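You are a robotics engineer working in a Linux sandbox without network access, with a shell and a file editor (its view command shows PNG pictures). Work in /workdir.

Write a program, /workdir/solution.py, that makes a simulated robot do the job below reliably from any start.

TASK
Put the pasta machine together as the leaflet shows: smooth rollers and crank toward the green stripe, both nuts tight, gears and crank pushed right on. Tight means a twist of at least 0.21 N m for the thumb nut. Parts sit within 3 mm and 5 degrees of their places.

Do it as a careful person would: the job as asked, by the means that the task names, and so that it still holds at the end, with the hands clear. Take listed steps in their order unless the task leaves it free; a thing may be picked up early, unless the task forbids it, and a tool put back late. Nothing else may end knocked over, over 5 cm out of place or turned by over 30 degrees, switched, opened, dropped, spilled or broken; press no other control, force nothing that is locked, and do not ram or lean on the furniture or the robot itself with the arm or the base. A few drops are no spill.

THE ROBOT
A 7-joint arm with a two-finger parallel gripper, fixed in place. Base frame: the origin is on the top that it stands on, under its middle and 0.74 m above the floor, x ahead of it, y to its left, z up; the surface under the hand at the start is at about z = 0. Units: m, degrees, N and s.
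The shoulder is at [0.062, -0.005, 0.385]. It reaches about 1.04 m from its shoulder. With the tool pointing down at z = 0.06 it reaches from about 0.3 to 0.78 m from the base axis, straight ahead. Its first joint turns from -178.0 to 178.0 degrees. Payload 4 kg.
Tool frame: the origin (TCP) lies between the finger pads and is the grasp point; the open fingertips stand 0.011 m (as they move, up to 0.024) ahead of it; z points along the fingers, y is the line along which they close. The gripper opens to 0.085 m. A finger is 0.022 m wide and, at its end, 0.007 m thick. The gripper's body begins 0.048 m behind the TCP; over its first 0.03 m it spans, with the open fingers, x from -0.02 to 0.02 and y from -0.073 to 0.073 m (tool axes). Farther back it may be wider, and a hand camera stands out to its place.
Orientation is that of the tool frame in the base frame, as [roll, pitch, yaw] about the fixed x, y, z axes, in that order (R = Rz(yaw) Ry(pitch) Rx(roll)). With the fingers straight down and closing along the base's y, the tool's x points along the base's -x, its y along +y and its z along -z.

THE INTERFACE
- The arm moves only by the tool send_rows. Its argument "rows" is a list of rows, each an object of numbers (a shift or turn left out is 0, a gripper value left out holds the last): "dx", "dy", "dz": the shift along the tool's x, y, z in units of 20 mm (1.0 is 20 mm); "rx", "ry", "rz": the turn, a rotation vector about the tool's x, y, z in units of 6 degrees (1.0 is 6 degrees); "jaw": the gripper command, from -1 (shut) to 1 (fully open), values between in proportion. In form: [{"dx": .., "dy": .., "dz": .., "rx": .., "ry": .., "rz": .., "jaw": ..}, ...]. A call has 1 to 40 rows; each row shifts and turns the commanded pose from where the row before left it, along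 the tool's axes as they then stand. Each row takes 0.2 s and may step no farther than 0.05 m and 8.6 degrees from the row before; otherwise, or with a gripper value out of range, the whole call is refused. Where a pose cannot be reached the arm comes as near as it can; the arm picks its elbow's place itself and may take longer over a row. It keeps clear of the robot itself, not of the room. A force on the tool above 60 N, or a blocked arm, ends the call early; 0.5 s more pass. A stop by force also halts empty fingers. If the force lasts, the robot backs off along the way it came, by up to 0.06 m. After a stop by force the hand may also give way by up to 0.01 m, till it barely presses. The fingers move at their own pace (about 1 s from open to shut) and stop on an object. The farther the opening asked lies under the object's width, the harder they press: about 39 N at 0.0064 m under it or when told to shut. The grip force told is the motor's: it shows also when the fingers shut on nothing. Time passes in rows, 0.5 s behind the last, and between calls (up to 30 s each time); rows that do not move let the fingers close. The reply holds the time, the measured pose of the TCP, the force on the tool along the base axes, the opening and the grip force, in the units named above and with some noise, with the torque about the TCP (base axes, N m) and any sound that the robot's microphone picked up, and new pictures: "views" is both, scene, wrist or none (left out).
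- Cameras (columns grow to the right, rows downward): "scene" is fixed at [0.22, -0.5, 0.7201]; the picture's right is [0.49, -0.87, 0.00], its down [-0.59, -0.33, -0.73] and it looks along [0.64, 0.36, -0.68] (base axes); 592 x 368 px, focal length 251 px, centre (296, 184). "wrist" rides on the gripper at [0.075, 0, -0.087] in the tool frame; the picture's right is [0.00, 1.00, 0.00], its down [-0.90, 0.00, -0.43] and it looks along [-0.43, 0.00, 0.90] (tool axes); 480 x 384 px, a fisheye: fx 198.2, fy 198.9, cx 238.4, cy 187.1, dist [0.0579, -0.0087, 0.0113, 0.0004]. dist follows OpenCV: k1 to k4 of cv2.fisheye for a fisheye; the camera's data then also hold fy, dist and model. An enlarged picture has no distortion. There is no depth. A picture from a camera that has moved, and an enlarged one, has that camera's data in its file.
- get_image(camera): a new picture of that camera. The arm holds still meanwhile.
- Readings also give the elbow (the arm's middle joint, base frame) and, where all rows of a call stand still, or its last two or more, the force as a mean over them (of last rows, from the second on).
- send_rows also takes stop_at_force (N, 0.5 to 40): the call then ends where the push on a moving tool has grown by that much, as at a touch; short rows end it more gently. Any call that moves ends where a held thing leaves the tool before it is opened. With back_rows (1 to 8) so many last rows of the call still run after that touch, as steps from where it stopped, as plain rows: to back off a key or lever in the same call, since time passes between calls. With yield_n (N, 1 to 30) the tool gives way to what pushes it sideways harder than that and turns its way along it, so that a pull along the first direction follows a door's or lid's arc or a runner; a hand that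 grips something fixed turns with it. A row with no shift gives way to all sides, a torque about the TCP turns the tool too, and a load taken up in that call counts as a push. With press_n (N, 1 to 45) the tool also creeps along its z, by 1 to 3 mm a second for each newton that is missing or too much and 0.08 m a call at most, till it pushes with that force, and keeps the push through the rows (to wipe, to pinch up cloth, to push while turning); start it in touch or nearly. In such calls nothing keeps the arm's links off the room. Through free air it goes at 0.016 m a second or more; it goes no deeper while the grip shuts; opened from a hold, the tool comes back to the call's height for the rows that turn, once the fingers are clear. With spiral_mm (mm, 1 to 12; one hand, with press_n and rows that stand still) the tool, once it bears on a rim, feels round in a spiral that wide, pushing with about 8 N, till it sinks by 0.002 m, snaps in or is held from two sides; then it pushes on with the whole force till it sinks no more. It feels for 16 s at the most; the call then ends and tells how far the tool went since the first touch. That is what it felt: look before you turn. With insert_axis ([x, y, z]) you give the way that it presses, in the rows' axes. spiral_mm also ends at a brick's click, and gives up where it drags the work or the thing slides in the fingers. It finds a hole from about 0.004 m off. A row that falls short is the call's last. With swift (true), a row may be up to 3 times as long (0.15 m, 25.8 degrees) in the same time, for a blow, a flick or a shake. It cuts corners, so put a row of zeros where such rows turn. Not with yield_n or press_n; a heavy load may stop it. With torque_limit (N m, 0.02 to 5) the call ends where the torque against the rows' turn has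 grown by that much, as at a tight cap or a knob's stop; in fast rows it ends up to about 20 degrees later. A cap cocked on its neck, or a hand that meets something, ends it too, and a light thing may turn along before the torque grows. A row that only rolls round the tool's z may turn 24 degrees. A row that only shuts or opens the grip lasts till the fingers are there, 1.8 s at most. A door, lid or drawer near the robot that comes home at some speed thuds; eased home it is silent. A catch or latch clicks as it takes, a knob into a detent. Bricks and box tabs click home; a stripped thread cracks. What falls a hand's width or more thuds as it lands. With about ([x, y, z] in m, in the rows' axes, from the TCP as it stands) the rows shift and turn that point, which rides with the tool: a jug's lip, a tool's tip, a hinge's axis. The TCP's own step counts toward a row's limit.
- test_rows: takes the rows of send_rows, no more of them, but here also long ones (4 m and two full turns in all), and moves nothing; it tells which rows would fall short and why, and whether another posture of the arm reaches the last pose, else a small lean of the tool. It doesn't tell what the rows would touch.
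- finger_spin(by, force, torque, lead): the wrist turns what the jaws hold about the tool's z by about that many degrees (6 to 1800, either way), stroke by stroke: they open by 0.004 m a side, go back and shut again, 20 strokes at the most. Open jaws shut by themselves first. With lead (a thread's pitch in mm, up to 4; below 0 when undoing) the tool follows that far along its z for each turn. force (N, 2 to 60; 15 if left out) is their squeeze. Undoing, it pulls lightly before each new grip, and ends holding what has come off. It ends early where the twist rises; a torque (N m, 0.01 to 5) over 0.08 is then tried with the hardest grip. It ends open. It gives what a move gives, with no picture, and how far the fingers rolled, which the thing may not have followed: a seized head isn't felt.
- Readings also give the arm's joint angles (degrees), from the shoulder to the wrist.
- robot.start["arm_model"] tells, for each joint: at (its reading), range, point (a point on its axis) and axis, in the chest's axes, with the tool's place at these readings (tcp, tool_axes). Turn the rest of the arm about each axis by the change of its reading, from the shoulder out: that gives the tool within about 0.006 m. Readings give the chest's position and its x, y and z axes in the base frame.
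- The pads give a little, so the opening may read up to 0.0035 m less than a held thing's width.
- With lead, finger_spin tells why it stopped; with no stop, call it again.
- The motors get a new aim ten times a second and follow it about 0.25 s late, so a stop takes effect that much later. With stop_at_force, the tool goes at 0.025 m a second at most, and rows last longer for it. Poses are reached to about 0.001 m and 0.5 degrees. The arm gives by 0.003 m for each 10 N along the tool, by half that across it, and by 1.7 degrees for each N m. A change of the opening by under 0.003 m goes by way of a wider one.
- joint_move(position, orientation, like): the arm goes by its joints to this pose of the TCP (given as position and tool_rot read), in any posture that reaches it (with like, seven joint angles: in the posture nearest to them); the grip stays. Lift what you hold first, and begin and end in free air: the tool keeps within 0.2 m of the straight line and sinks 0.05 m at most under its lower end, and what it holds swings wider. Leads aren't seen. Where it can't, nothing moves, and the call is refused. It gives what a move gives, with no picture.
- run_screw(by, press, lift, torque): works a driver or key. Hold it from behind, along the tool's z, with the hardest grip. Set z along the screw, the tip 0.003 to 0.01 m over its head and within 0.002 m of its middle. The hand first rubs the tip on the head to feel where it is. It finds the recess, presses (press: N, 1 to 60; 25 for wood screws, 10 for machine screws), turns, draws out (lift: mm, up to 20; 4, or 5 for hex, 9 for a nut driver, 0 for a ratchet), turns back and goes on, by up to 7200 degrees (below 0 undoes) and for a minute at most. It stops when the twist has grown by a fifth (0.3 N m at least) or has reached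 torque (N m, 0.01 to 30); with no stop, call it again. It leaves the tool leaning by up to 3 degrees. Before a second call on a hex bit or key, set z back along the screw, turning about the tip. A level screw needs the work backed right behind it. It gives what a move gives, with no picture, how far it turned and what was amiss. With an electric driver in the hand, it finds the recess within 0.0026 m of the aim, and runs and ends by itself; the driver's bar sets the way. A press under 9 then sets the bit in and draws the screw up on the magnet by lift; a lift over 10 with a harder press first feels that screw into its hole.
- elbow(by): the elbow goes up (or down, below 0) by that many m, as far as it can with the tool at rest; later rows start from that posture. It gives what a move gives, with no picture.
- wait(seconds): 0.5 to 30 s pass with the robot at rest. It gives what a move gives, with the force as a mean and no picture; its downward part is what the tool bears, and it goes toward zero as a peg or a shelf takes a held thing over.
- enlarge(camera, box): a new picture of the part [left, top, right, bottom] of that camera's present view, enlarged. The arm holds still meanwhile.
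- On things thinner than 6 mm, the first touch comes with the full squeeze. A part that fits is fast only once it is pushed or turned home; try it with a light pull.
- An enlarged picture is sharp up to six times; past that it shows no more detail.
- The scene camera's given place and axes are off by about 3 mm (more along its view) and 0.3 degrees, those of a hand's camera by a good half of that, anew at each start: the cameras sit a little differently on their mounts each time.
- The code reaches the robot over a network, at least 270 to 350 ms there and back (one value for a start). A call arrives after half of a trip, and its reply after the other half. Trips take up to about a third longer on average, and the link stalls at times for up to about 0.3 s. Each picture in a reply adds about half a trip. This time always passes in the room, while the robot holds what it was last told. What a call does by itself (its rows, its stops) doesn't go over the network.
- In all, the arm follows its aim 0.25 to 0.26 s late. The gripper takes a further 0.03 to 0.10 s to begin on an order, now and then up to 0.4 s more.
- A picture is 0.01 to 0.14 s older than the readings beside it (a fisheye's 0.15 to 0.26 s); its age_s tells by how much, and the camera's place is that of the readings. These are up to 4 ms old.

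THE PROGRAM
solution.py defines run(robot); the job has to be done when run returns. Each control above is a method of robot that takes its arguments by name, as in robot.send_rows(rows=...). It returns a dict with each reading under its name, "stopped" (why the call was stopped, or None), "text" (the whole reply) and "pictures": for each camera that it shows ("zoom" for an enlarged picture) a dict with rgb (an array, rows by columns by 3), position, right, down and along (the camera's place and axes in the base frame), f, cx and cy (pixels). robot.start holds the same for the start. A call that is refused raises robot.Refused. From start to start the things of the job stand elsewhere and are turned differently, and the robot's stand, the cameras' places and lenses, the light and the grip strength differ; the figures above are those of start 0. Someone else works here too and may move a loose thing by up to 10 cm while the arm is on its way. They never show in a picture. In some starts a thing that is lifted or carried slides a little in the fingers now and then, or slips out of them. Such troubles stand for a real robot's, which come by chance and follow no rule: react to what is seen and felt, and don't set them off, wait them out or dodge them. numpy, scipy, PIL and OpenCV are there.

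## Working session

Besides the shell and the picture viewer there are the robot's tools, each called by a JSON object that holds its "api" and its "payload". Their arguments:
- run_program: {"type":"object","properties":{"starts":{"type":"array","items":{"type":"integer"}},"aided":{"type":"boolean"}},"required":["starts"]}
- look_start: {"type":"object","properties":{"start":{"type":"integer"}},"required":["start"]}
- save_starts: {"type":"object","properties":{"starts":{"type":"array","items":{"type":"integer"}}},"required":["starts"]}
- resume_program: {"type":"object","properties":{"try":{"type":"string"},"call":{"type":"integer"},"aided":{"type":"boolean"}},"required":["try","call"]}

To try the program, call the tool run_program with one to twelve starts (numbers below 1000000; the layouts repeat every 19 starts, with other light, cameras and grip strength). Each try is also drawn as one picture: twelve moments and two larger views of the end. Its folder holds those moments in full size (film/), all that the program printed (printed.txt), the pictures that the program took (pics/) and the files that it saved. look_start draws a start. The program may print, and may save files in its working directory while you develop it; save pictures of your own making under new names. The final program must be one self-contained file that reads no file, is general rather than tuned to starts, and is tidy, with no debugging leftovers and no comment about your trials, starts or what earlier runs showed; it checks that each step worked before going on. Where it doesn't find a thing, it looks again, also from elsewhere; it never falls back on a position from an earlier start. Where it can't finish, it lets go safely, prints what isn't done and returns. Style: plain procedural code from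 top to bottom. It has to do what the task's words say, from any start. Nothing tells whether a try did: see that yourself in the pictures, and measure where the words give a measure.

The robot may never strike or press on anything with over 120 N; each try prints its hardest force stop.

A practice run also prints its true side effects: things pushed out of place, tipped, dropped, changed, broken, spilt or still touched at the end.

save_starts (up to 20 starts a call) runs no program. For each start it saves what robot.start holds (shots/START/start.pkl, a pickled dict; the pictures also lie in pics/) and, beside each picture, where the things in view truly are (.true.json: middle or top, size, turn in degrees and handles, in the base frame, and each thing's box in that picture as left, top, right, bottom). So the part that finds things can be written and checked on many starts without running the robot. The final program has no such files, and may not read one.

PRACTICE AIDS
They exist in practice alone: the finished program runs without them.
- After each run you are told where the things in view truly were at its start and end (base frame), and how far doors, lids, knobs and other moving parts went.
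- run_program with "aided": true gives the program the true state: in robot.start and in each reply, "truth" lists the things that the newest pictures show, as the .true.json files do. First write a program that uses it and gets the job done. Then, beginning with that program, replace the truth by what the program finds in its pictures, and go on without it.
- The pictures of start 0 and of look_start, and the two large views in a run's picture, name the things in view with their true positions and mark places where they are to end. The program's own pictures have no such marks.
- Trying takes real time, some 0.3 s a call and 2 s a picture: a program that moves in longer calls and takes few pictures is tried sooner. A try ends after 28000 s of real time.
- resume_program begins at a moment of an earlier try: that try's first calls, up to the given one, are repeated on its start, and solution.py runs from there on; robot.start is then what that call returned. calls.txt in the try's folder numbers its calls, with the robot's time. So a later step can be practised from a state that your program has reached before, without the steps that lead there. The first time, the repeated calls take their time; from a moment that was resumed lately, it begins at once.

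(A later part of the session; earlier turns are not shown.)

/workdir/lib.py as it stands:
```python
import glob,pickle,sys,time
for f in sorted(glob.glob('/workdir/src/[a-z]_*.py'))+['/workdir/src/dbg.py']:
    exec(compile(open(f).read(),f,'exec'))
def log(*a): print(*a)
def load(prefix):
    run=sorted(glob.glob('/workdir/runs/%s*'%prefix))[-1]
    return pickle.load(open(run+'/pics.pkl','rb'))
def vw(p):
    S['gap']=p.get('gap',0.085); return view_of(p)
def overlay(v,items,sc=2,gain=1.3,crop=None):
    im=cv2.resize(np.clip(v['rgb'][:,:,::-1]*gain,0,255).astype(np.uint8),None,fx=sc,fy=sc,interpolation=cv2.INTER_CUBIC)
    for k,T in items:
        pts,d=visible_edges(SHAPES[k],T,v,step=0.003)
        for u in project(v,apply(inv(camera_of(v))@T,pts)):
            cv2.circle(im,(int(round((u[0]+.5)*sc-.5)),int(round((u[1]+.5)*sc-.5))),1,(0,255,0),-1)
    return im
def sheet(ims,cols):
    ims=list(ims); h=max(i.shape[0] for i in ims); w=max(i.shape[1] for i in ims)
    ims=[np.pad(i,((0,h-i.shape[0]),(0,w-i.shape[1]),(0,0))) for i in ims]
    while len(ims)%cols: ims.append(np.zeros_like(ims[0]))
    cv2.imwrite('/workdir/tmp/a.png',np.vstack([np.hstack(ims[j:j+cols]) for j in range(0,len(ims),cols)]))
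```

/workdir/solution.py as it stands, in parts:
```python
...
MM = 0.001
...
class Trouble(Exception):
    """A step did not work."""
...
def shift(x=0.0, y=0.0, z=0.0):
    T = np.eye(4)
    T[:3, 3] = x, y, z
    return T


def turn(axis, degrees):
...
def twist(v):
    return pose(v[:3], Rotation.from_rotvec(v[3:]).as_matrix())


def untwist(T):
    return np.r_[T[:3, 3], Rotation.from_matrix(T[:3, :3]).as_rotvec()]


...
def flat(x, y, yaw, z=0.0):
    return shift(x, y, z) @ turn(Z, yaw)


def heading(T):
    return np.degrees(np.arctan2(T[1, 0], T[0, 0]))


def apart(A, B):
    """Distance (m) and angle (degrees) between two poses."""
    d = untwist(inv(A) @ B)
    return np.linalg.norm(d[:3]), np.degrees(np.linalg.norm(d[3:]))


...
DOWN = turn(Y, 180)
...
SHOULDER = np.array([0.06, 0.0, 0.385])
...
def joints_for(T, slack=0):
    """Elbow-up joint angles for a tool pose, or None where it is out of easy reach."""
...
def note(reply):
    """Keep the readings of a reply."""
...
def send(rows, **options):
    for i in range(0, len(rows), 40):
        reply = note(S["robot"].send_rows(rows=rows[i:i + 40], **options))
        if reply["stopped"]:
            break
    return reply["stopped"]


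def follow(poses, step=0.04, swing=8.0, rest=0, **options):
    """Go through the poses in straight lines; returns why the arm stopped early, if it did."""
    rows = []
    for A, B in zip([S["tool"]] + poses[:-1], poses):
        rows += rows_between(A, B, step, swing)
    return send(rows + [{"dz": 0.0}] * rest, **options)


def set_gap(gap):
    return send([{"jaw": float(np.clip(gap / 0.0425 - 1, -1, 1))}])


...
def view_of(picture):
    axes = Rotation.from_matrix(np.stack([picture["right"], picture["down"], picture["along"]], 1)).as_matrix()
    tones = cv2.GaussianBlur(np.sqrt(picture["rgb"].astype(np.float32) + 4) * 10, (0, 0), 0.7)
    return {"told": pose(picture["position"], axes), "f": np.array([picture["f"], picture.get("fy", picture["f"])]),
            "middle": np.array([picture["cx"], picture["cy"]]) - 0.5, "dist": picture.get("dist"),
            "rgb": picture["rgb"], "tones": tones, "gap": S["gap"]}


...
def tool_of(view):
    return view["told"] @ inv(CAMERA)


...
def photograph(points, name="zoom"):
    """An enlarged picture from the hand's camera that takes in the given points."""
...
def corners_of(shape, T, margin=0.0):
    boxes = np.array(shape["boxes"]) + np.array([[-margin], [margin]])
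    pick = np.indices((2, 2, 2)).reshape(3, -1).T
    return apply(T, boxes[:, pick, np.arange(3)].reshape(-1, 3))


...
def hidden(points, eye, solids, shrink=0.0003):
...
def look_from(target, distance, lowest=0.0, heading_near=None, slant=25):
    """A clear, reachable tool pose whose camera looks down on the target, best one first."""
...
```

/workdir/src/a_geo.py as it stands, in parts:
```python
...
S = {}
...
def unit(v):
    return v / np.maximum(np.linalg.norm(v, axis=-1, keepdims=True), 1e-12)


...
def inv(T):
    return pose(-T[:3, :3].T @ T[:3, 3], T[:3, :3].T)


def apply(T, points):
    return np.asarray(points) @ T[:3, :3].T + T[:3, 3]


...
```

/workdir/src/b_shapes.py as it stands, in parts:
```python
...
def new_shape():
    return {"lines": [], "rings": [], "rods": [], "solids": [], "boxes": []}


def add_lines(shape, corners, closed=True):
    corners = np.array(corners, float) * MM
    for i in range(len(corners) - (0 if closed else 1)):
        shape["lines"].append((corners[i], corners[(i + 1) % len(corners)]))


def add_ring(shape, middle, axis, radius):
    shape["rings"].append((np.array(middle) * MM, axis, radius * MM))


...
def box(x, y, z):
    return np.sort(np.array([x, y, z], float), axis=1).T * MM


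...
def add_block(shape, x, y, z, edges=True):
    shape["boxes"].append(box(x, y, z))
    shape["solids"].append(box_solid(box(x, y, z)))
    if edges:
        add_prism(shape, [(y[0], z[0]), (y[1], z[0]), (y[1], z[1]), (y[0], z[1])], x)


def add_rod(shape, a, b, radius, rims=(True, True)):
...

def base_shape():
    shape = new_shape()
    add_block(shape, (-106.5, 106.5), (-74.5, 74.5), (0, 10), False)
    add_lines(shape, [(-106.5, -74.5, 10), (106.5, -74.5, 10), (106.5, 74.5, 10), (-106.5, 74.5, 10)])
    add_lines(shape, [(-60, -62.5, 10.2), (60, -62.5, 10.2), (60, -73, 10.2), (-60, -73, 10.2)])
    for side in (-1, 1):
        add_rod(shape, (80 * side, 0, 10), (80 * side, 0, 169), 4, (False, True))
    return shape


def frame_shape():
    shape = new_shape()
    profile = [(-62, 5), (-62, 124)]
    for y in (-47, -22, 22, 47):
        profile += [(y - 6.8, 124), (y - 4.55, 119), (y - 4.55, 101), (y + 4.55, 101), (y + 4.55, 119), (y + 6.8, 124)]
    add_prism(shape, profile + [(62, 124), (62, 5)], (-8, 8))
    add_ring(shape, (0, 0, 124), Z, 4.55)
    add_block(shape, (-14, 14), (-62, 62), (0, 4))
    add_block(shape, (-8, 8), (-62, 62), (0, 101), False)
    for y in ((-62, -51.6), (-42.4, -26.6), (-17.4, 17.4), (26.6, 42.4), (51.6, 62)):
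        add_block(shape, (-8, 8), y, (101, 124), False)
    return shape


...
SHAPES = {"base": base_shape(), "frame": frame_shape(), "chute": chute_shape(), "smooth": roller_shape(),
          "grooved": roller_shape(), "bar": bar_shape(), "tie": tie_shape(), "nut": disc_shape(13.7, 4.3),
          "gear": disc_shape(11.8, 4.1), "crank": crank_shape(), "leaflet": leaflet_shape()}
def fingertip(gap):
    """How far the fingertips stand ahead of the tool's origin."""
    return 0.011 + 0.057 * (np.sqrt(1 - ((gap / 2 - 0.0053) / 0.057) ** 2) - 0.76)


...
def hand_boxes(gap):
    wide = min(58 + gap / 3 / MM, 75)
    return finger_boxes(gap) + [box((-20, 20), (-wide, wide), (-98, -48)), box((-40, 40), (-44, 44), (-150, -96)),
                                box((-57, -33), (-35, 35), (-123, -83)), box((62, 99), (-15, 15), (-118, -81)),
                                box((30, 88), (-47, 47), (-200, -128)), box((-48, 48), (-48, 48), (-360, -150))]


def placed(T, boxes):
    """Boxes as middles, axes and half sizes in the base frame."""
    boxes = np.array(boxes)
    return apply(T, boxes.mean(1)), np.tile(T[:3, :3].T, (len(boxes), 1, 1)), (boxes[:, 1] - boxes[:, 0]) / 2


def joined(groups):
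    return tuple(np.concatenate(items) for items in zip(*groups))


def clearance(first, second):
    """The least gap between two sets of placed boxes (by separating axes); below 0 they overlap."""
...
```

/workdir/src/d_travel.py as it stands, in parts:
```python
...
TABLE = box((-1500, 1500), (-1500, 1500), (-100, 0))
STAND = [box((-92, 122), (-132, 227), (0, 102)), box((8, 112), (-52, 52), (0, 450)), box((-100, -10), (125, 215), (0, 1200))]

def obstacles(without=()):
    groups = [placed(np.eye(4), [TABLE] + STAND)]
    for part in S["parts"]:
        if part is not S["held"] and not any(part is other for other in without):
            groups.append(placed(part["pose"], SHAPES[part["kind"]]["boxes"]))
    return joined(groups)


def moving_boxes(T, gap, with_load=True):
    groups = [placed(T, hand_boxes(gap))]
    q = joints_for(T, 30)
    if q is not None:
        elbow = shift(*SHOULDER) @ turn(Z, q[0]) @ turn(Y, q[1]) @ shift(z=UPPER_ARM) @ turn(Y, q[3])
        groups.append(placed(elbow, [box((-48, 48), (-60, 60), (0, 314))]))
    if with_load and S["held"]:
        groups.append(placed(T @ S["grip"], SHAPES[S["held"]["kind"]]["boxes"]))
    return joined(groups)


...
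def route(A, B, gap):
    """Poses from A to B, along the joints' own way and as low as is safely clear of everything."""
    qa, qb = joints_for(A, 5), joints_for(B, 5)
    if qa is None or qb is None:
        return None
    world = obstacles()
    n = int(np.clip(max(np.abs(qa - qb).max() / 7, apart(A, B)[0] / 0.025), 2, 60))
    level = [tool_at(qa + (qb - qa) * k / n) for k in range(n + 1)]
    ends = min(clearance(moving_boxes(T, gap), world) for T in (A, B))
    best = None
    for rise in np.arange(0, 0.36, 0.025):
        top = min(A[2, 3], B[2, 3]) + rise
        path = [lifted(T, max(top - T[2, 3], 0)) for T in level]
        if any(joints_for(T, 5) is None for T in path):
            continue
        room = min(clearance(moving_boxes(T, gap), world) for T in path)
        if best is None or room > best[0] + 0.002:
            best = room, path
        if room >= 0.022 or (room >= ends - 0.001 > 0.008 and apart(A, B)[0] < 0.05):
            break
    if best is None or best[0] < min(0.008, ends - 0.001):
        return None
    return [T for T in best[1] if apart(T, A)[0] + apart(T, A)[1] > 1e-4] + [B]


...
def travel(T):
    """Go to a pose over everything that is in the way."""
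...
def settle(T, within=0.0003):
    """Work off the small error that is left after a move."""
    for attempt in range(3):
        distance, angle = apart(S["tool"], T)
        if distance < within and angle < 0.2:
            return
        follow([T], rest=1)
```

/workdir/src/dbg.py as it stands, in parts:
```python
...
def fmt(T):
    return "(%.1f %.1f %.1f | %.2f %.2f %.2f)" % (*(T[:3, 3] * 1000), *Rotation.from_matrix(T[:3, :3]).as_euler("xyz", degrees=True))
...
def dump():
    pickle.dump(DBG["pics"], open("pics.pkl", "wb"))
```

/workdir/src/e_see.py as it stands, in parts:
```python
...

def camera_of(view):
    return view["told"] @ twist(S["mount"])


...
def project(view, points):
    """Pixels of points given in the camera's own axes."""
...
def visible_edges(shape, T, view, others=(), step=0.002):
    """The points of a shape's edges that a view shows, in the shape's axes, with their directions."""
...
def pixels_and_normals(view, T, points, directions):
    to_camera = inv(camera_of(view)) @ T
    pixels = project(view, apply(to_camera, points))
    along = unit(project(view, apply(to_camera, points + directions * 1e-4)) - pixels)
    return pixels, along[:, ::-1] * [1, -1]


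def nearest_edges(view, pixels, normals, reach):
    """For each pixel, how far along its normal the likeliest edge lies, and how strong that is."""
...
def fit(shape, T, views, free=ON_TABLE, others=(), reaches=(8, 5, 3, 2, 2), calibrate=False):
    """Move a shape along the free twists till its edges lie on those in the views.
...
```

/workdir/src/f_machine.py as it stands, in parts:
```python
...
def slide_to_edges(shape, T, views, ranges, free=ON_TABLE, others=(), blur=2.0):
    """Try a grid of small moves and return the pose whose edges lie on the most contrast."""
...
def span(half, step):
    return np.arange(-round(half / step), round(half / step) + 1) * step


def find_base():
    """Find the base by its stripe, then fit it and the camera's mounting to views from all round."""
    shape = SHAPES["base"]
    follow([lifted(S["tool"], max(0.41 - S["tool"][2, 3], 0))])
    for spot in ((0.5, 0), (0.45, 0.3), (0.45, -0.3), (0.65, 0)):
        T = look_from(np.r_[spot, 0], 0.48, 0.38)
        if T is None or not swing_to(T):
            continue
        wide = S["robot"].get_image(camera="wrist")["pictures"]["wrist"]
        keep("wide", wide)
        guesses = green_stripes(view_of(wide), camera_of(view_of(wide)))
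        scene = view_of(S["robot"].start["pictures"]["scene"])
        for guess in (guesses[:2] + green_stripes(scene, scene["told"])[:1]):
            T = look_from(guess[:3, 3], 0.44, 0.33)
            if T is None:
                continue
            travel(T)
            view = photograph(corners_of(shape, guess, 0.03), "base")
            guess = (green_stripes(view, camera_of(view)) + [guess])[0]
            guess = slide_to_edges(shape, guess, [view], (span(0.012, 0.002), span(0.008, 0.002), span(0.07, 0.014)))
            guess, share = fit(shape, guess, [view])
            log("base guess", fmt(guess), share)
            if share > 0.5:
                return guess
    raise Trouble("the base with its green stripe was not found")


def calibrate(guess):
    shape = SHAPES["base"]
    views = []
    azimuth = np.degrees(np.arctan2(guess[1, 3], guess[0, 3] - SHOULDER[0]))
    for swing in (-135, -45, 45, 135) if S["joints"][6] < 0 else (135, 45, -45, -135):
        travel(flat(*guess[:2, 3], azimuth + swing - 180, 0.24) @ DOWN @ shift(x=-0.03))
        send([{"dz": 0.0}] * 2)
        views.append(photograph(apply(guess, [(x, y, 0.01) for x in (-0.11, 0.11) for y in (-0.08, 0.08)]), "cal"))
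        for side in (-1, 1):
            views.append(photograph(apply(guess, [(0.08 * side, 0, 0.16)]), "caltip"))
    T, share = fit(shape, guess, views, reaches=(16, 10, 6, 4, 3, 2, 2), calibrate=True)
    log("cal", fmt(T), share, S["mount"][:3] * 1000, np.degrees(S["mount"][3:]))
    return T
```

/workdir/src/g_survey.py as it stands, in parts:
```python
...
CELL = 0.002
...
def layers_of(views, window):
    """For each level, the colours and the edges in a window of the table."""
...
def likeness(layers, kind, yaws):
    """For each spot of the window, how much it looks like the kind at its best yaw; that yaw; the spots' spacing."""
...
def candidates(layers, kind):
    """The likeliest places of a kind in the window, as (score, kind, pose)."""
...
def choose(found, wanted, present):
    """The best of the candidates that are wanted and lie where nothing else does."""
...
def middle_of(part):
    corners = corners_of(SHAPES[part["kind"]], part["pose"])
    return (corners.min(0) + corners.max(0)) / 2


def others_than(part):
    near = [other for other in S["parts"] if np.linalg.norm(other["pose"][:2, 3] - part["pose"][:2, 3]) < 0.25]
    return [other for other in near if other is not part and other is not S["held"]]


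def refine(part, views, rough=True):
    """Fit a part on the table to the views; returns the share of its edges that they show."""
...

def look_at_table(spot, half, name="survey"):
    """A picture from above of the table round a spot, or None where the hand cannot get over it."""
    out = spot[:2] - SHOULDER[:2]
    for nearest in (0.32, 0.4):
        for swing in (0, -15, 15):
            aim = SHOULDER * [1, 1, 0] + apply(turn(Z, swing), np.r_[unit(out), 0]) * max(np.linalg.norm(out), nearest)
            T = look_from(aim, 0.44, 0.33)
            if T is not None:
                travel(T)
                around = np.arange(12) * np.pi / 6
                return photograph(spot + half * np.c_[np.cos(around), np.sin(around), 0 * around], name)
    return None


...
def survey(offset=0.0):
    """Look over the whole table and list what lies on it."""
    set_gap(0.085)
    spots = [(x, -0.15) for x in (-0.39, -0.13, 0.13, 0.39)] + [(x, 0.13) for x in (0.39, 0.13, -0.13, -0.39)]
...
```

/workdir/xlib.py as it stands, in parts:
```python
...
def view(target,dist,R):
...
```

View /workdir/tmp/a.png

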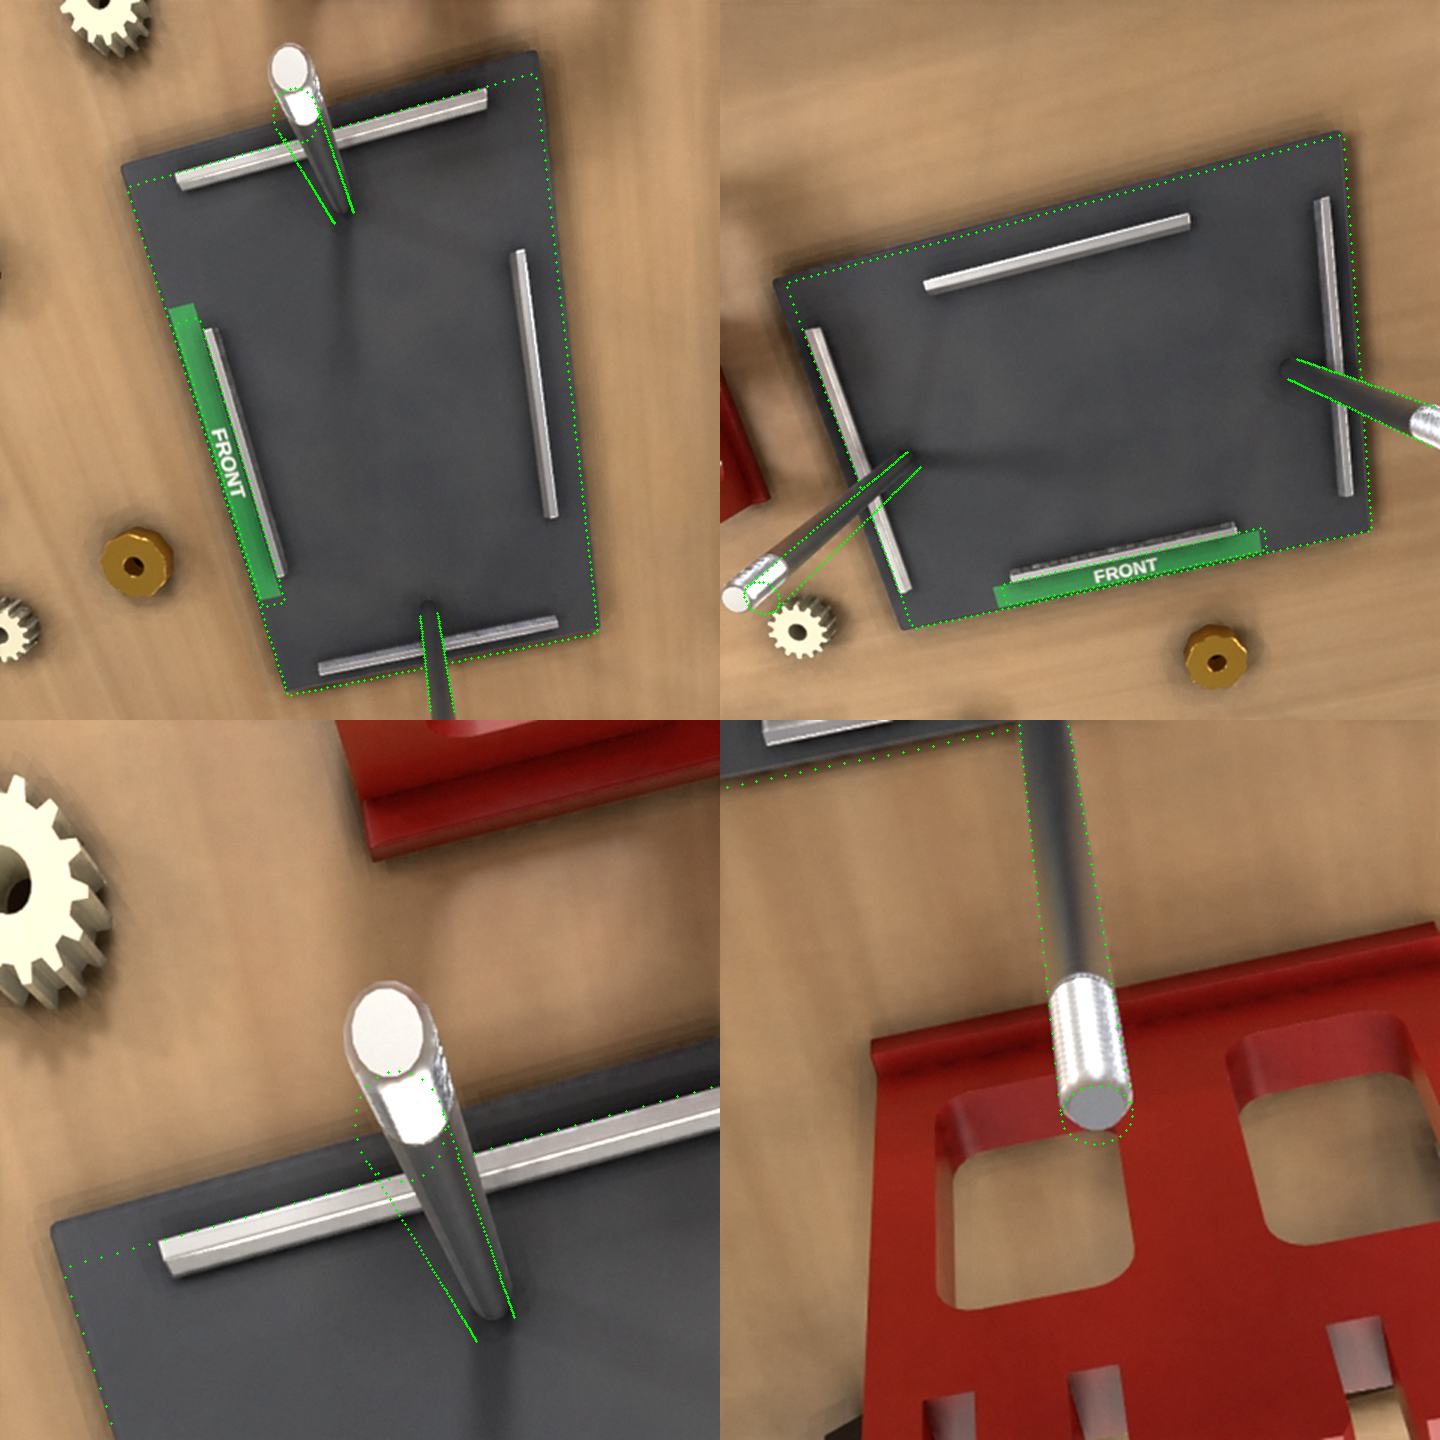

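```bash
cd /workdir && python3 - <<'E'
s=open('src/e_see.py').read()
s=s.replace('''def camera_of(view):''','''def hues_only(view):
    """The view with brightness left out, so that glints and shadows make no edges."""
    logs = np.log(cv2.GaussianBlur(view["rgb"].astype(np.float32), (0, 0), 1.0) + 10)
    return dict(view, tones=150 * (logs - logs.mean(2, keepdims=True)))


def camera_of(view):''')
open('src/e_see.py','w').write(s)
E
cat > tcal2.py <<'E'
exec(open('tdet.py').read().split("if __name__")[0])
def bshape(hx=106.5,hy=74.5,top=170,r=3,sx=80,stripe=(60,62.5,73),zt=10):
    shape = new_shape()
    add_block(shape, (-hx, hx), (-hy, hy), (0, zt), False)
    add_lines(shape, [(-hx, -hy, zt), (hx, -hy, zt), (hx, hy, zt), (-hx, hy, zt)])
    for side in (-1, 1):
        add_lines(shape, [(stripe[0]*side, -stripe[1], 10.2), (stripe[0]*side, -stripe[2], 10.2)],False)
        add_rod(shape, (sx * side, 0, 10), (sx * side, 0, top-1), 4, (False, False))
        add_ring(shape, (sx * side, 0, top), Z, r)
    return shape
def resid(shape,T,V):
    out=[]
    for v in V:
        p,d=visible_edges(shape,T,v)
        if len(p)<4: continue
        px,n=pixels_and_normals(v,T,p,d); m,st=nearest_edges(v,px,n,3)
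        C=inv(camera_of(v))@T
        J=np.stack([((project(v,apply(C,p+e*1e-5))-px)*n).sum(1)/1e-5 for e in np.eye(3)],1)
        out.append(np.c_[p,m,st,J])
    return np.vstack(out)
def solve(R,cols):
    A=np.stack(cols,1); x=np.zeros(A.shape[1])
    for _ in range(8):
        w=np.clip((R[:,4]-2)/8,0,1)/(1+((R[:,3]-A@x)/0.6)**2); x=np.linalg.lstsq(A*w[:,None]**.5,R[:,3]*w**.5,rcond=None)[0]
    return (x*1000).round(2)
if __name__=='__main__':
  sh=bshape()
  for s in sys.argv[1:]:
    P=load(s); S.clear(); S['mount']=np.zeros(6); M=P['info']['machine']
    V=[vw(p) for n,p in P.items() if '_cal' in n]; V0=[vw(p) for n,p in P.items() if n.endswith('_cal')]
    T,_=fit(sh,M,[hues_only(v) for v in V0],reaches=(12,8,5,3),calibrate=True); m1=S['mount'].copy()
    T,share=fit(sh,T,V,reaches=(3,3,2.5,2,2),calibrate=True)
    print(s,fmt(T),'%.2f'%share,(m1[:3]*1000).round(2),np.degrees(m1[3:]).round(2),(S['mount'][:3]*1000).round(2),np.degrees(S['mount'][3:]).round(2))
    R=resid(sh,T,V); p=R[:,:3]
    a=R[(np.abs(p[:,0])>0.106)]; b=R[np.abs(p[:,1])>0.074]; c=R[p[:,2]>0.1699]
    print('    hx',solve(a,[a[:,5]*np.sign(a[:,0])]),'hy',solve(b,[b[:,6]*np.sign(b[:,1])]),end=' ')
    rad=unit(np.c_[c[:,0]-0.08*np.sign(c[:,0]),c[:,1]])
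    print('tip dx(out),dx,dy,dz,dr',solve(c,[c[:,5]*np.sign(c[:,0]),c[:,5],c[:,6],c[:,7],(c[:,5:7]*rad).sum(1)]))
    print('    ',*[fmt(inv(T)@fit(sh,T,[v],np.eye(6)[[0,1,2,5]],reaches=(2,2))[0])[:-18] for v in V0])
    P['info']['mount']=S['mount']; P['info']['machine']=T
    pickle.dump(P,open(sorted(glob.glob('runs/%s*'%s))[-1]+'/pics.pkl','wb'))
E
python3 tcal2.py 008_start0 008_start3 008_start5 008_start10 008_start13 008_start17
```

```text
008_start0 (470.5 -95.8 0.0 | 0.00 0.00 134.83) 0.75 [-0.57 -0.41  0.76] [-0.08 -0.07 -0.03] [-0.32 -0.15  0.63] [-0.01 -0.17  0.1 ]
    hx [0.53] hy [-0.03] tip dx(out),dx,dy,dz,dr [ 0.16  0.03  0.06 -0.73 -0.01]
     (-0.3 -0.1 -0.2 (-0.5 -0.1 0.1  (-0.1 -0.0 -0.3  (-0.1 -0.0 0.2
008_start3 (540.8 -94.6 0.0 | 0.00 0.00 135.05) 0.75 [ 0.73 -1.39  1.18] [-0.01  0.01  0.  ] [ 0.68 -1.02  0.49] [0.04 0.04 0.05]
    hx [0.61] hy [0.01] tip dx(out),dx,dy,dz,dr [ 0.07 -0.07  0.07 -0.24 -0.03]
     (-0.1 0.1 0.4 (0.2 0.0 1.2  (0.4 0.0 -0.6 (-0.5 -0.3 -0.0
008_start5 (541.3 95.5 0.0 | 0.00 0.00 45.27) 0.74 [-1.61  0.19  0.58] [0.04 0.03 0.03] [-1.88  0.34 -0.09] [0.03 0.1  0.03]
    hx [0.32] hy [0.02] tip dx(out),dx,dy,dz,dr [ 0.    0.01  0.04 -0.08 -0.02]
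     (-0.4 -0.1 0.7 (-0.3 -0.0 0.8 (-0.5 -0.0 -0.3  (0.1 -0.1 0.0 
008_start10 (540.4 166.6 0.0 | 0.00 0.00 44.95) 0.77 [ 0.13 -1.7  -1.63] [-0.21  0.   -0.  ] [ 0.17 -1.5  -2.06] [-0.18 -0.03  0.06]
    hx [0.7] hy [0.04] tip dx(out),dx,dy,dz,dr [-0.02 -0.08 -0.07 -0.32 -0.03]
     (0.1 0.1 0.3  (-0.5 0.1 0.4 (-0.0 -0.1 0.4 (0.2 0.1 0.5
008_start13 (450.3 115.2 0.0 | 0.00 0.00 -179.90) 0.79 [-1.21  0.45 -2.82] [-0.19  0.09  0.06] [-1.67  0.8  -3.52] [-0.14  0.23  0.04]
    hx [-0.18] hy [0.07] tip dx(out),dx,dy,dz,dr [ 0.05 -0.07  0.03 -0.04  0.01]
     (-0.3 -0.5 -0.7 (-0.1 0.0 -0.6  (-0.6 -0.1 0.3 (-0.4 0.2 1.0
008_start17 (540.7 95.7 0.0 | 0.00 0.00 45.00) 0.74 [-0.6  -0.16  2.34] [-0.2  -0.07 -0.01] [-0.52 -0.41  2.08] [-0.24 -0.11  0.07]
    hx [0.15] hy [-0.22] tip dx(out),dx,dy,dz,dr [ 0.19  0.02  0.04 -1.18 -0.04]
     (-0.2 0.1 -1.2  (-0.4 -0.1 -0.5  (-0.1 0.1 0.9  (-0.8 -0.2 -0.5
```

```bash
cd /workdir && python3 - <<'E'
s=open('src/b_shapes.py').read()
a=s.index("def base_shape"); b=s.index("def frame_shape")
s=s[:a]+'''def base_shape():
    shape = new_shape()
    add_block(shape, (-107, 107), (-74.7, 74.7), (0, 10), False)
    add_lines(shape, [(-107, -74.7, 10), (107, -74.7, 10), (107, 74.7, 10), (-107, 74.7, 10)])
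    for side in (-1, 1):
        add_lines(shape, [(60 * side, -62.5, 10.2), (60 * side, -73, 10.2)], False)
        add_rod(shape, (80 * side, 0, 10), (80 * side, 0, 168.8), 4, (False, False))
        add_ring(shape, (80 * side, 0, 169.8), Z, 3)
    return shape


'''+s[b:]
open('src/b_shapes.py','w').write(s)

s=open('src/f_machine.py').read()
s=s.replace('''    T, share = fit(shape, guess, views, reaches=(16, 10, 6, 4, 3, 2, 2), calibrate=True)
''','''    T, share = fit(shape, guess, [hues_only(view) for view in views[::3]], reaches=(12, 8, 5, 3), calibrate=True)
    T, share = fit(shape, T, views, reaches=(4, 3, 2.5, 2, 2), calibrate=True)
''')
s=s.replace('''            guess = slide_to_edges(shape, guess, [view], (span(0.012, 0.002), span(0.008, 0.002), span(0.07, 0.014)))
            guess, share = fit(shape, guess, [view])''','''            view = hues_only(view)
            guess = slide_to_edges(shape, guess, [view], (span(0.012, 0.002), span(0.008, 0.002), span(0.07, 0.014)))
            guess, share = fit(shape, guess, [view])''')
s=s.replace("if share > 0.5:","if share > 0.35:")
open('src/f_machine.py','w').write(s)

s=open('src/d_travel.py').read()
a=s.index("def obstacles"); b=s.index("def moving_boxes")
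s=s[:a]+'''def obstacles(without=None, floor=0.0):
    """All that the hand keeps clear of; loose things count as a little larger than they are."""
    groups = [placed(shift(z=floor), [TABLE]), placed(np.eye(4), STAND)]
    for part in S["parts"]:
        if part is not S["held"] and part is not without:
            middles, axes, halves = placed(part["pose"], SHAPES[part["kind"]]["boxes"])
            groups.append((middles, axes, halves + (0 if part["fitted"] else 0.002)))
    return joined(groups)


def tallest_loose():
    loose = [part for part in S["parts"] if not part["fitted"] and part is not S["held"] and part["kind"] != "leaflet"]
    return max([corners_of(SHAPES[part["kind"]], part["pose"])[:, 2].max() for part in loose] + [0.0])


'''+s[b:]
s=s.replace('''    world = obstacles()
    n = int(''','''    far = np.linalg.norm(A[:2, 3] - B[:2, 3]) > 0.05
    world = obstacles(floor=tallest_loose() * far)
    n = int(''')
s=s.replace("ends = min(clearance(moving_boxes(T, gap), world) for T in (A, B))","ends = min(clearance(moving_boxes(T, gap), obstacles()) for T in (A, B))")
s=s.replace("if room >= 0.022 or (room >= ends - 0.001 > 0.008 and apart(A, B)[0] < 0.05):","if room >= 0.022 or (room >= ends - 0.001 > 0.004 and not far):")
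open('src/d_travel.py','w').write(s)

s=open('src/g_survey.py').read()
s=s.replace('''def look_at_table(spot, half, name="survey"):''','''def look_at_table(spot, half, height=0.44, name="survey"):''')
s=s.replace("T = look_from(aim, 0.44, 0.33)","T = look_from(aim, height, height - 0.12)")
s+='''

def still_there(layers, part):
    """Whether the colours and edges round a part's last known place show it there; true where that is out of sight."""
    T = inv(S["machine"]) @ part["pose"]
    corners = apply(inv(S["machine"]), corners_of(SHAPES[part["kind"]], part["pose"]))[:, :2]
    columns, rows = np.round((corners - layers["corner"]) / CELL).astype(int).T
    seen = layers[12]["seen"]
    if min(columns.min(), rows.min()) < 0 or columns.max() >= seen.shape[1] or rows.max() >= seen.shape[0]:
        return True
    if seen[rows, columns].mean() < 0.9:
        return True
    score, _, cell = likeness(layers, part["kind"], [heading(T)])
    column, row = np.round((T[:2, 3] - layers["corner"]) / cell).astype(int)
    log("   still", part["kind"], "%.2f" % score[max(row - 1, 0):row + 2, max(column - 1, 0):column + 2].max())
    return score[max(row - 1, 0):row + 2, max(column - 1, 0):column + 2].max() > 0.33


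def look_again(part):
    """Look down on a part and its neighbours and follow any that were moved; returns the view, or None if one is lost."""
    middle = middle_of(part) * [1, 1, 0]
    view = look_at_table(middle, 0.19, 0.38, "again")
    if view is None:
        return None
    x, y, _ = apply(inv(S["machine"]), middle)
    layers = layers_of([view], ((x - 0.22, x + 0.22), (y - 0.22, y + 0.22)))
    near = [other for other in S["parts"] if not other["fitted"] and other["kind"] != "leaflet"
            and np.linalg.norm(middle_of(other)[:2] - middle[:2]) < 0.15]
    for other in near:
        in_the_open = not any(hidden(apply(inv(o["pose"]), [middle_of(other)]), apply(inv(o["pose"]), camera_of(view)[:3, 3]),
                                     SHAPES[o["kind"]]["solids"], -0.012)[0] for o in others_than(other))
        if (other is part or in_the_open) and not still_there(layers, other):
            found = choose(candidates(layers, other["kind"]), {other["kind"]: 1}, [o for o in S["parts"] if o is not other])
            log("   moved", other["kind"], [(f["score"], fmt(f["pose"])) for f in found])
            if not found or found[0]["score"] < 0.42:
                return None
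            other["pose"] = found[0]["pose"]
            refine(other, [view])
    return view
'''
open('src/g_survey.py','w').write(s)
E
cat > src/h_plan.py <<'E'


# ---------------------------------------------------------------- choosing how to hold a part
# A grasp is the tool's pose in the part's axes.

WIDTHS = {"frame": 0.016, "chute": 0.012, "smooth": 0.024, "grooved": 0.024, "bar": 0.016, "tie": 0.018, "nut": 0.028,
          "gear": 0.024, "crank": 0.02}
TILTS = (0, 10, -10, 20, -20, 30, -30, 40, -40, 50, -50)
BACK = 0.06
PAD = np.stack(np.meshgrid(span(0.011, 0.001), [0], np.arange(-0.03, 0.0005, 0.001)), -1).reshape(-1, 3)


def pinch(kind, x, yaw, tilt, low, high):
    """A grasp on two flat sides, with the pads bearing between two heights (mm) round x."""
    G = turn(Z, yaw) @ DOWN @ turn(Y, tilt)
    pad = apply(G, PAD)
    rise = low * MM - pad[:, 2].min()
    bearing = pad[pad[:, 2] + rise <= high * MM].mean(0)
    return shift(x * MM - bearing[0], -bearing[1], rise) @ G @ shift(z=-fingertip(WIDTHS[kind]))


def clasp(kind, x, yaw, tilt, lean, past):
    """A grasp on something round that lies along x, with the fingertips so many mm past its axis."""
    G = shift(x * MM, 0, WIDTHS[kind] / 2) @ turn(X, lean) @ turn(Z, yaw) @ DOWN @ turn(Y, tilt)
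    return G @ shift(z=past * MM - fingertip(WIDTHS[kind]))


def grasps(kind):
    """The ways to hold a part that lies as it was laid out, each with a cost."""
    ways = []
    for tilt in TILTS:
        for yaw in (0, 180):
            if kind == "frame":
                ways += [(abs(tilt) + low - 100, pinch(kind, 0, yaw + 90, tilt, low, 124)) for low in (100, 108)]
            elif kind == "bar":
                ways.append((abs(tilt), pinch(kind, 0, yaw + 90, tilt, 14.8, 22.5)))
            elif kind == "tie":
                ways.append((abs(tilt), pinch(kind, 0, yaw, tilt, 1.6, 10)))
            elif kind == "chute":
                ways += [(abs(tilt) + abs(x), pinch(kind, x, yaw, tilt, 47, 62)) for x in (0, -12, 12, -24, 24)]
            elif kind == "crank":
                ways += [(abs(tilt) + abs(lean), clasp(kind, 9.5, yaw, tilt, lean, past)) for lean in (0, -10, 10) for past in (5,)]
            elif kind in ("smooth", "grooved"):
                ways += [(abs(tilt) + abs(lean) + 7 - past, clasp(kind, 0, yaw, tilt, lean, past))
                         for lean in (0, -9, 9) for past in (6, 4)]
            else:
                ways += [(abs(tilt), pinch(kind, 0, yaw + more, tilt, 1.6, 14)) for more in range(0, 180, 20)]
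    return ways


def room_for(poses, gap, world):
    """The least clearance of the empty hand at the poses, or -1 where the arm cannot take one of them."""
    if any(joints_for(T) is None for T in poses):
        return -1
    room = 0.04
    for T in poses:
        room = min(room, clearance(moving_boxes(T, gap, False), world))
        if room < 0.001:
            break
    return room


def room_to_pick(kind, place, G, world):
    T = place @ G
    own = placed(place, SHAPES[kind]["boxes"])
    way_in = [T, T @ shift(z=-0.015), T @ shift(z=-0.035), T @ shift(z=-BACK), shift(z=0.03) @ T]
    room = room_for(way_in, WIDTHS[kind] + 0.012, world)
    if room < 0.001 or kind not in ("crank", "chute"):
        return room
    return min(room, clearance(placed(T, hand_boxes(WIDTHS[kind] + 0.012)), own))


def room_to_put(kind, goal, G, world):
    T = goal["pose"] @ G
    way_in = [shift(*(goal["entry"] * k)) @ T for k in (0, 0.15, 0.5, 1)] + [T @ shift(z=-0.02), T @ shift(z=-0.04)]
    return room_for(way_in, WIDTHS[kind] + 0.006, world)


def best_way(kind, place, ways, goals, world):
    """The cheapest grasp and goal with room at both ends, as (grasp, goal), or None."""
    pairs = sorted(((cost + goal["cost"], i, j) for i, (cost, G) in enumerate(ways) for j, goal in enumerate(goals)))
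    at_pick, best = {}, None
    for cost, i, j in pairs:
        if best is not None and cost >= best[0]:
            break
        if i not in at_pick:
            at_pick[i] = room_to_pick(kind, place, ways[i][1], world)
        if at_pick[i] < 0.001:
            continue
        room = room_to_put(kind, goals[j], ways[i][1], world)
        if room >= 0.001:
            wrists = [abs(joints_for(T @ ways[i][1])[6]) for T in (place, goals[j]["pose"])]
            cost += max(0.003 - min(room, at_pick[i]), 0) * 2000 + max(max(wrists) - 130, 0) / 8
            if best is None or cost < best[0]:
                best = cost, ways[i][1], goals[j]
    return None if best is None else best[1:]


def goal_at(x, y, z, turned, entry, cost=0.0):
    """A place on the machine (mm, its axes) and the way back out of it, from where the part is brought in."""
    return {"pose": S["machine"] @ shift(x * MM, y * MM, z * MM) @ turned, "cost": cost,
            "entry": S["machine"][:3, :3] @ np.array(entry) * MM}


def free_spots(part, lying=np.eye(4), count=4):
    """Goals on the open table, within easy reach, where a part can be set down to be taken anew."""
    world = obstacles(part)
    world = tuple(item[1:] for item in world)
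    radius = np.linalg.norm(apply(lying, corners_of(SHAPES[part["kind"]], np.eye(4)))[:, :2], axis=1).max()
    spots = []
    for x in span(0.44, 0.04):
        for y in span(0.2, 0.04):
            spot = apply(S["machine"], (x, y, 0))
            out = np.linalg.norm(spot[:2] - SHOULDER[:2])
            if 0.36 < out < 0.62 and y - radius > -0.23:
                gaps = [clearance(placed(flat(*spot[:2], yaw), [box((-1, 1), (-1, 1), (0, 60)) + [[-r, -r, 0], [r, r, 0]]]), world)
                        for yaw in (0, 45) for r in (radius + 0.025,)]
                spots.append((abs(out - 0.48) / 5 - min(gaps) + np.linalg.norm(spot - part["pose"][:3, 3]) / 50, spot))
    spots = [spot for cost, spot in sorted(spots, key=lambda item: item[0])[:count]]
    return [{"pose": flat(*spot[:2], yaw) @ lying, "entry": Z * 0.03, "cost": 3.0 * i}
            for i, spot in enumerate(spots) for yaw in range(0, 360, 30)]
E
cat > src/i_hand.py <<'E'


# ---------------------------------------------------------------- taking, checking and letting go

def loose_parts(kind):
    return [part for part in S["parts"] if part["kind"] == kind and not part["fitted"]]


def take(part, G, above):
    """Grip a part from the table and lift it; returns whether it is in the hand."""
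    kind = part["kind"]
    set_gap(WIDTHS[kind] + 0.012)
    travel(part["pose"] @ G @ shift(z=-BACK))
    send([{"dz": 0.0}])
    before = part["pose"]
    close = photograph(corners_of(SHAPES[kind], before, 0.012), "close_" + kind)
    share = refine(part, [close], False)
    log("  close", kind, fmt(inv(before) @ part["pose"]), "%.2f" % share)
    if share < 0.35 or apart(before, part["pose"])[0] > 0.004:
        return False
    T = part["pose"] @ G
    follow([T @ shift(z=-0.035)], stop_at_force=8)
    if follow([T], rest=1, stop_at_force=6) and apart(S["tool"], T)[0] > 0.002:
        follow([T @ shift(z=-BACK)])
        return False
    settle(T)
    off = untwist(inv(S["tool"]) @ part["pose"] @ G) * [1, 0, 1, 0, 1, 0]
    set_gap(0)
    S["held"], S["grip"] = part, twist(off) @ inv(G)
    if holding():
        follow([shift(z=0.025) @ S["tool"]], step=0.008)
    if holding():
        return True
    let_go()
    return False


def holding():
    return -0.005 < S["gap"] - WIDTHS[S["held"]["kind"]] < 0.0025


def let_go(opening=0.006):
    """Open the fingers a little and draw them back."""
    part = S["held"]
    part["pose"] = S["tool"] @ S["grip"]
    set_gap(WIDTHS[part["kind"]] + opening)
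    S["held"] = None
    follow([S["tool"] @ shift(z=-0.04)], step=0.012)


def check_grip():
    """Measure from a picture how the held part sits between the fingers."""
    part = S["held"]
    shape, T = SHAPES[part["kind"]], S["tool"] @ S["grip"]
    view = photograph(corners_of(shape, T, 0.008), "held_" + part["kind"])
    to_part = inv(T) @ tool_of(view) @ shift(z=fingertip(S["gap"]) - 0.006)
    x, y, z = to_part[:3, :3].T
    free = np.array([np.r_[x, 0, 0, 0], np.r_[z, 0, 0, 0], np.r_[np.cross(to_part[:3, 3], y), y]])
    seen, share = fit(shape, T, [view], free, reaches=(6, 4, 3, 2, 2))
    log("  held", part["kind"], fmt(inv(to_part) @ inv(T) @ seen @ to_part), "%.2f" % share)


def bring(goal):
    """Carry the held part to where it enters its goal."""
    travel(shift(*goal["entry"]) @ goal["pose"] @ inv(S["grip"]))
    if not holding():
        raise Trouble("it slipped from the fingers")
    send([{"dz": 0.0}])
    check_grip()
    settle(shift(*goal["entry"]) @ goal["pose"] @ inv(S["grip"]))


def set_down(goal):
    """Put the held part on the table."""
    bring(goal)
    follow([shift(z=-0.001) @ goal["pose"] @ inv(S["grip"])], step=0.002, stop_at_force=2)
    part = S["held"]
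    let_go(0.012)
    part["pose"] = goal["pose"]


def fetch(kind, goals):
    """Take a part of a kind so that it can go to one of the goals, by way of a free spot if need be; returns that goal."""
    for attempt in range(6):
        parts = sorted(loose_parts(kind), key=lambda part: np.linalg.norm(part["pose"][:2, 3] - goals[0]["pose"][:2, 3]))
        view = look_again(parts[0]) if parts else None
        if view is None or refine(parts[0], [view]) < 0.35:
            survey(0.02 * attempt)
            continue
        part = parts[0]
        world = obstacles(part)
        way = best_way(kind, part["pose"], grasps(kind), goals, world)
        log("plan", kind, fmt(inv(S["machine"]) @ part["pose"]), way and (fmt(way[0] @ DOWN), fmt(inv(S["machine"]) @ way[1]["pose"])))
        if way is not None:
            if take(part, way[0], view):
                return way[1]
            continue
        spots = [spot for spot in free_spots(part) if best_way(kind, spot["pose"], grasps(kind), goals, world)]
        way = best_way(kind, part["pose"], grasps(kind), spots, world)
        if way is None:
            raise Trouble("the hand has no way to take it")
        if take(part, way[0], view):
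            set_down(way[1])
    raise Trouble("it could not be taken")
E
cat > src/j_steps.py <<'E'


# ---------------------------------------------------------------- the leaflet's steps

STUD_TOP = 170
BOTH_WAYS = (np.eye(4), turn(Z, 180))


def height_over(goal):
    """How far the held part still is from its goal, along the way in."""
    return ((S["tool"] @ S["grip"])[:3, 3] - goal["pose"][:3, 3]) @ unit(goal["entry"])


def advance(goal, until, force, step=0.005):
    """Move the held part straight along its way in till it is so far from the goal; returns whether it was stopped."""
    move = unit(goal["entry"]) * (until - height_over(goal))
    return follow([shift(*move) @ S["tool"]], step=step, stop_at_force=force)


def thread_on(goal, mouth):
    """Get the held part's hole over the end of a stud or shaft, which it meets so far before its goal."""
    if advance(goal, mouth - 0.006, 4, 0.002) and height_over(goal) > mouth - 0.0035:
        axis = S["tool"][:3, :3].T @ -unit(goal["entry"])
        send([{"dz": 0.0}] * 10, press_n=8, spiral_mm=3, insert_axis=axis.tolist())
        if height_over(goal) > mouth - 0.002:
            raise Trouble("its hole did not go over the end")


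def finish(goal):
    part = S["held"]
    log("  seat", part["kind"], fmt(inv(goal["pose"]) @ S["tool"] @ S["grip"]))
    let_go()
    part["pose"], part["fitted"] = goal["pose"], True


def fit_on_studs(kind, x, z, hole):
    """Slide a part down the stud or studs till it sits at z; its hole begins so many mm over its underside."""
    goal = fetch(kind, [goal_at(x, 0, z, turned, (0, 0, STUD_TOP + 8 - z)) for turned in BOTH_WAYS])
    bring(goal)
    thread_on(goal, (STUD_TOP - z - hole) * MM)
    advance(goal, -0.002, 10)
    finish(goal)


def fit_chute():
    goal = fetch("chute", [goal_at(0, 0, 10, turned, (0, 0, 170)) for turned in BOTH_WAYS])
    bring(goal)
    advance(goal, -0.002, 6)
    finish(goal)


def fit_roller(kind, y):
    goals = [goal_at(0, y, 115 + higher, turn(X, roll) @ turned @ shift(z=-0.012), (0, 0, 42 - higher), abs(roll) / 3 + 3 * higher)
             for turned in BOTH_WAYS for roll in (0, -20, -35, -45, -55, 20, 35, 45) for higher in (0, 3, 6)]
    goal = fetch(kind, goals)
    bring(goal)
    advance(goal, -0.001, 5, 0.003)
    finish(goal)
E
cat > src/dbg.py <<'E'


import pickle, time as _time
DBG = {"pics": {}, "n": 0, "calls": 0, "t0": _time.time()}
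np.set_printoptions(precision=4, suppress=True, linewidth=200)
def log(*a):
    with open("log.txt", "a") as f:
        print(*a, file=f)
def fmt(T):
    return "(%.1f %.1f %.1f | %.1f %.1f %.1f)" % (*(T[:3, 3] * 1000), *Rotation.from_matrix(T[:3, :3]).as_euler("xyz", degrees=True))
def trace(reply):
    T = inv(S["machine"]) @ S["tool"] if "machine" in S else S["tool"]
    R = S["machine"][:3, :3] if "machine" in S else np.eye(3)
    known = ("time_s", "position", "tool_rot", "contact_force", "wrist_torque", "finger_gap", "grasp_force", "joint angles", "elbow", "chest", "joints allow", "mean force")
    extra = [l for l in reply["text"].split("\n") if not l.startswith(known)]
    log("    #%d t%.0f" % (DBG["calls"], reply["time_s"]), fmt(T @ DOWN), "F", np.round(S["force"] @ R, 1), "M", np.round(np.array(reply["wrist_torque"]) @ R, 2), "g%.1f/%.0f" % (S["gap"] * 1000, reply["grasp_force"]), "q", *np.round(S["joints"]).astype(int), *extra)
def keep(name, pic, **more):
    DBG["n"] += 1
    DBG["pics"]["%03d_%s" % (DBG["n"], name)] = dict(pic, tool=S["tool"], gap=S["gap"], grip=S.get("grip") if S.get("held") else None,
        parts=[dict(p) for p in S["parts"]], held=S["held"] and S["held"]["kind"], **more)
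def dump():
    DBG["pics"]["info"] = {"mount": S["mount"], "machine": S.get("machine"), "wood": S.get("wood"), "truth": S["robot"].start.get("truth")}
    pickle.dump(DBG["pics"], open("pics.pkl", "wb"))
    pickle.dump(DBG.get("marks", {}), open("marks.pkl", "wb"))
def mark(name):
    state = {k: v for k, v in S.items() if k not in ("robot", "reply")}
    state["lens"] = {k: v for k, v in S["lens"].items() if k not in ("rgb", "tones")}
    DBG.setdefault("marks", {})[name] = (DBG["calls"], pickle.dumps(state))
    log("== MARK", name, "call", DBG["calls"], "real %.0f" % (_time.time() - DBG["t0"]))
class Counted:
    def __init__(self, robot): self._r = robot
    def __getattr__(self, name):
        f = getattr(self._r, name)
        if name in ("start", "Refused"): return f
        def g(**k):
            DBG["calls"] += 1
            return f(**k)
        return g
def restore(robot):
    import base64
    S["robot"] = Counted(robot)
    if "RESUME" not in globals(): return None
    S.update(pickle.loads(base64.b64decode(RESUME[2]))); DBG["calls"] = RESUME[1]
    return RESUME[0]
def snap(name, point=(0, 0, 0.11), half=0.14):
    v = S["scene"]
    px = project(v, apply(inv(v["told"]), apply(S["machine"], point))); d = np.linalg.norm(apply(inv(v["told"]), apply(S["machine"], point)))
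    h = half / d * v["f"][0]
    keep(name, S["robot"].enlarge(camera="scene", box=[int(max(px[0]-h,0)), int(max(px[1]-h,0)), int(min(px[0]+h,592)), int(min(px[1]+h,368))])["pictures"]["zoom"])
E
cat > m1.py <<'E'


def setup():
    g = find_base()
    S["parts"] = [{"kind": "base", "pose": g, "fitted": True}, {"kind": "leaflet", "pose": g @ shift(y=0.16), "fitted": False}]
    S["machine"] = S["parts"][0]["pose"] = calibrate(g)
    survey()
    for p in S["parts"]: log("  part", p["kind"], fmt(inv(S["machine"]) @ p["pose"]), "%.2f" % p.get("score", 0))


STEPS = [("setup", setup), ("frame1", lambda: fit_on_studs("frame", -80, 10, 0)), ("frame2", lambda: fit_on_studs("frame", 80, 10, 0)),
         ("chute", fit_chute), ("roller1", lambda: fit_roller("smooth", -47)), ("roller2", lambda: fit_roller("smooth", -22)),
         ("roller3", lambda: fit_roller("grooved", 22)), ("roller4", lambda: fit_roller("grooved", 47)),
         ("bar1", lambda: fit_on_studs("bar", -80, 120.5, 13.5)), ("bar2", lambda: fit_on_studs("bar", 80, 120.5, 13.5)),
         ("tie", lambda: fit_on_studs("tie", 0, 143, 0))]


def run(robot):
    S.update(parts=[], held=None, mount=np.zeros(6))
    first = restore(robot)
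    note(robot.start)
    if first is None:
        S["lens"] = view_of(robot.start["pictures"]["wrist"])
        S["scene"] = {k: v for k, v in view_of(robot.start["pictures"]["scene"]).items() if k not in ("rgb", "tones")}
    names = [n for n, f in STEPS]
    try:
        for name, step in STEPS[names.index(first) if first else 0:names.index(LAST) + 1 if "LAST" in globals() else None]:
            mark(name)
            step()
            snap("after_" + name)
        mark("end")
    except Exception as e:
        import traceback
        log("TROUBLE", traceback.format_exc()); print("TROUBLE", name, repr(e))
    dump()
E
cat > mk.py <<'E'
import sys,glob,pickle,base64
# mk.py MAIN [last=NAME] [from=RUN:MARK[:AS]]
s=''.join(open(f).read() for f in sorted(glob.glob('src/[a-z]_*.py'))+['src/dbg.py']+sys.argv[1].split(','))
for a in sys.argv[2:]:
    k,v=a.split('=')
    if k=='last': s+='\nLAST=%r\n'%v
    if k=='from':
        run,name,*rest=v.split(':'); run=sorted(glob.glob('runs/%s*'%run))[-1]
        call,blob=pickle.load(open(run+'/marks.pkl','rb'))[name]
        s+='\nRESUME=(%r,%d,%r)\n'%(rest[0] if rest else name,call,base64.b64encode(blob).decode()); print('resume try',run[5:],'call',call)
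open('solution.py','w').write(s); compile(s,'solution.py','exec')
E
cat > tplan.py <<'E'
exec(open('tdet.py').read().split("if __name__")[0])
def layout(i):
    M,yaw,truth=pickle.load(open('tmp/lay%d.pkl'%i,'rb'))
    return M,yaw,truth
print(layout(0)[:2])
E
python3 tplan.py; python3 mk.py m1.py last=chute
```

```text
(array([ 0.4766, -0.0938]), np.float64(135.12429712052588))
```

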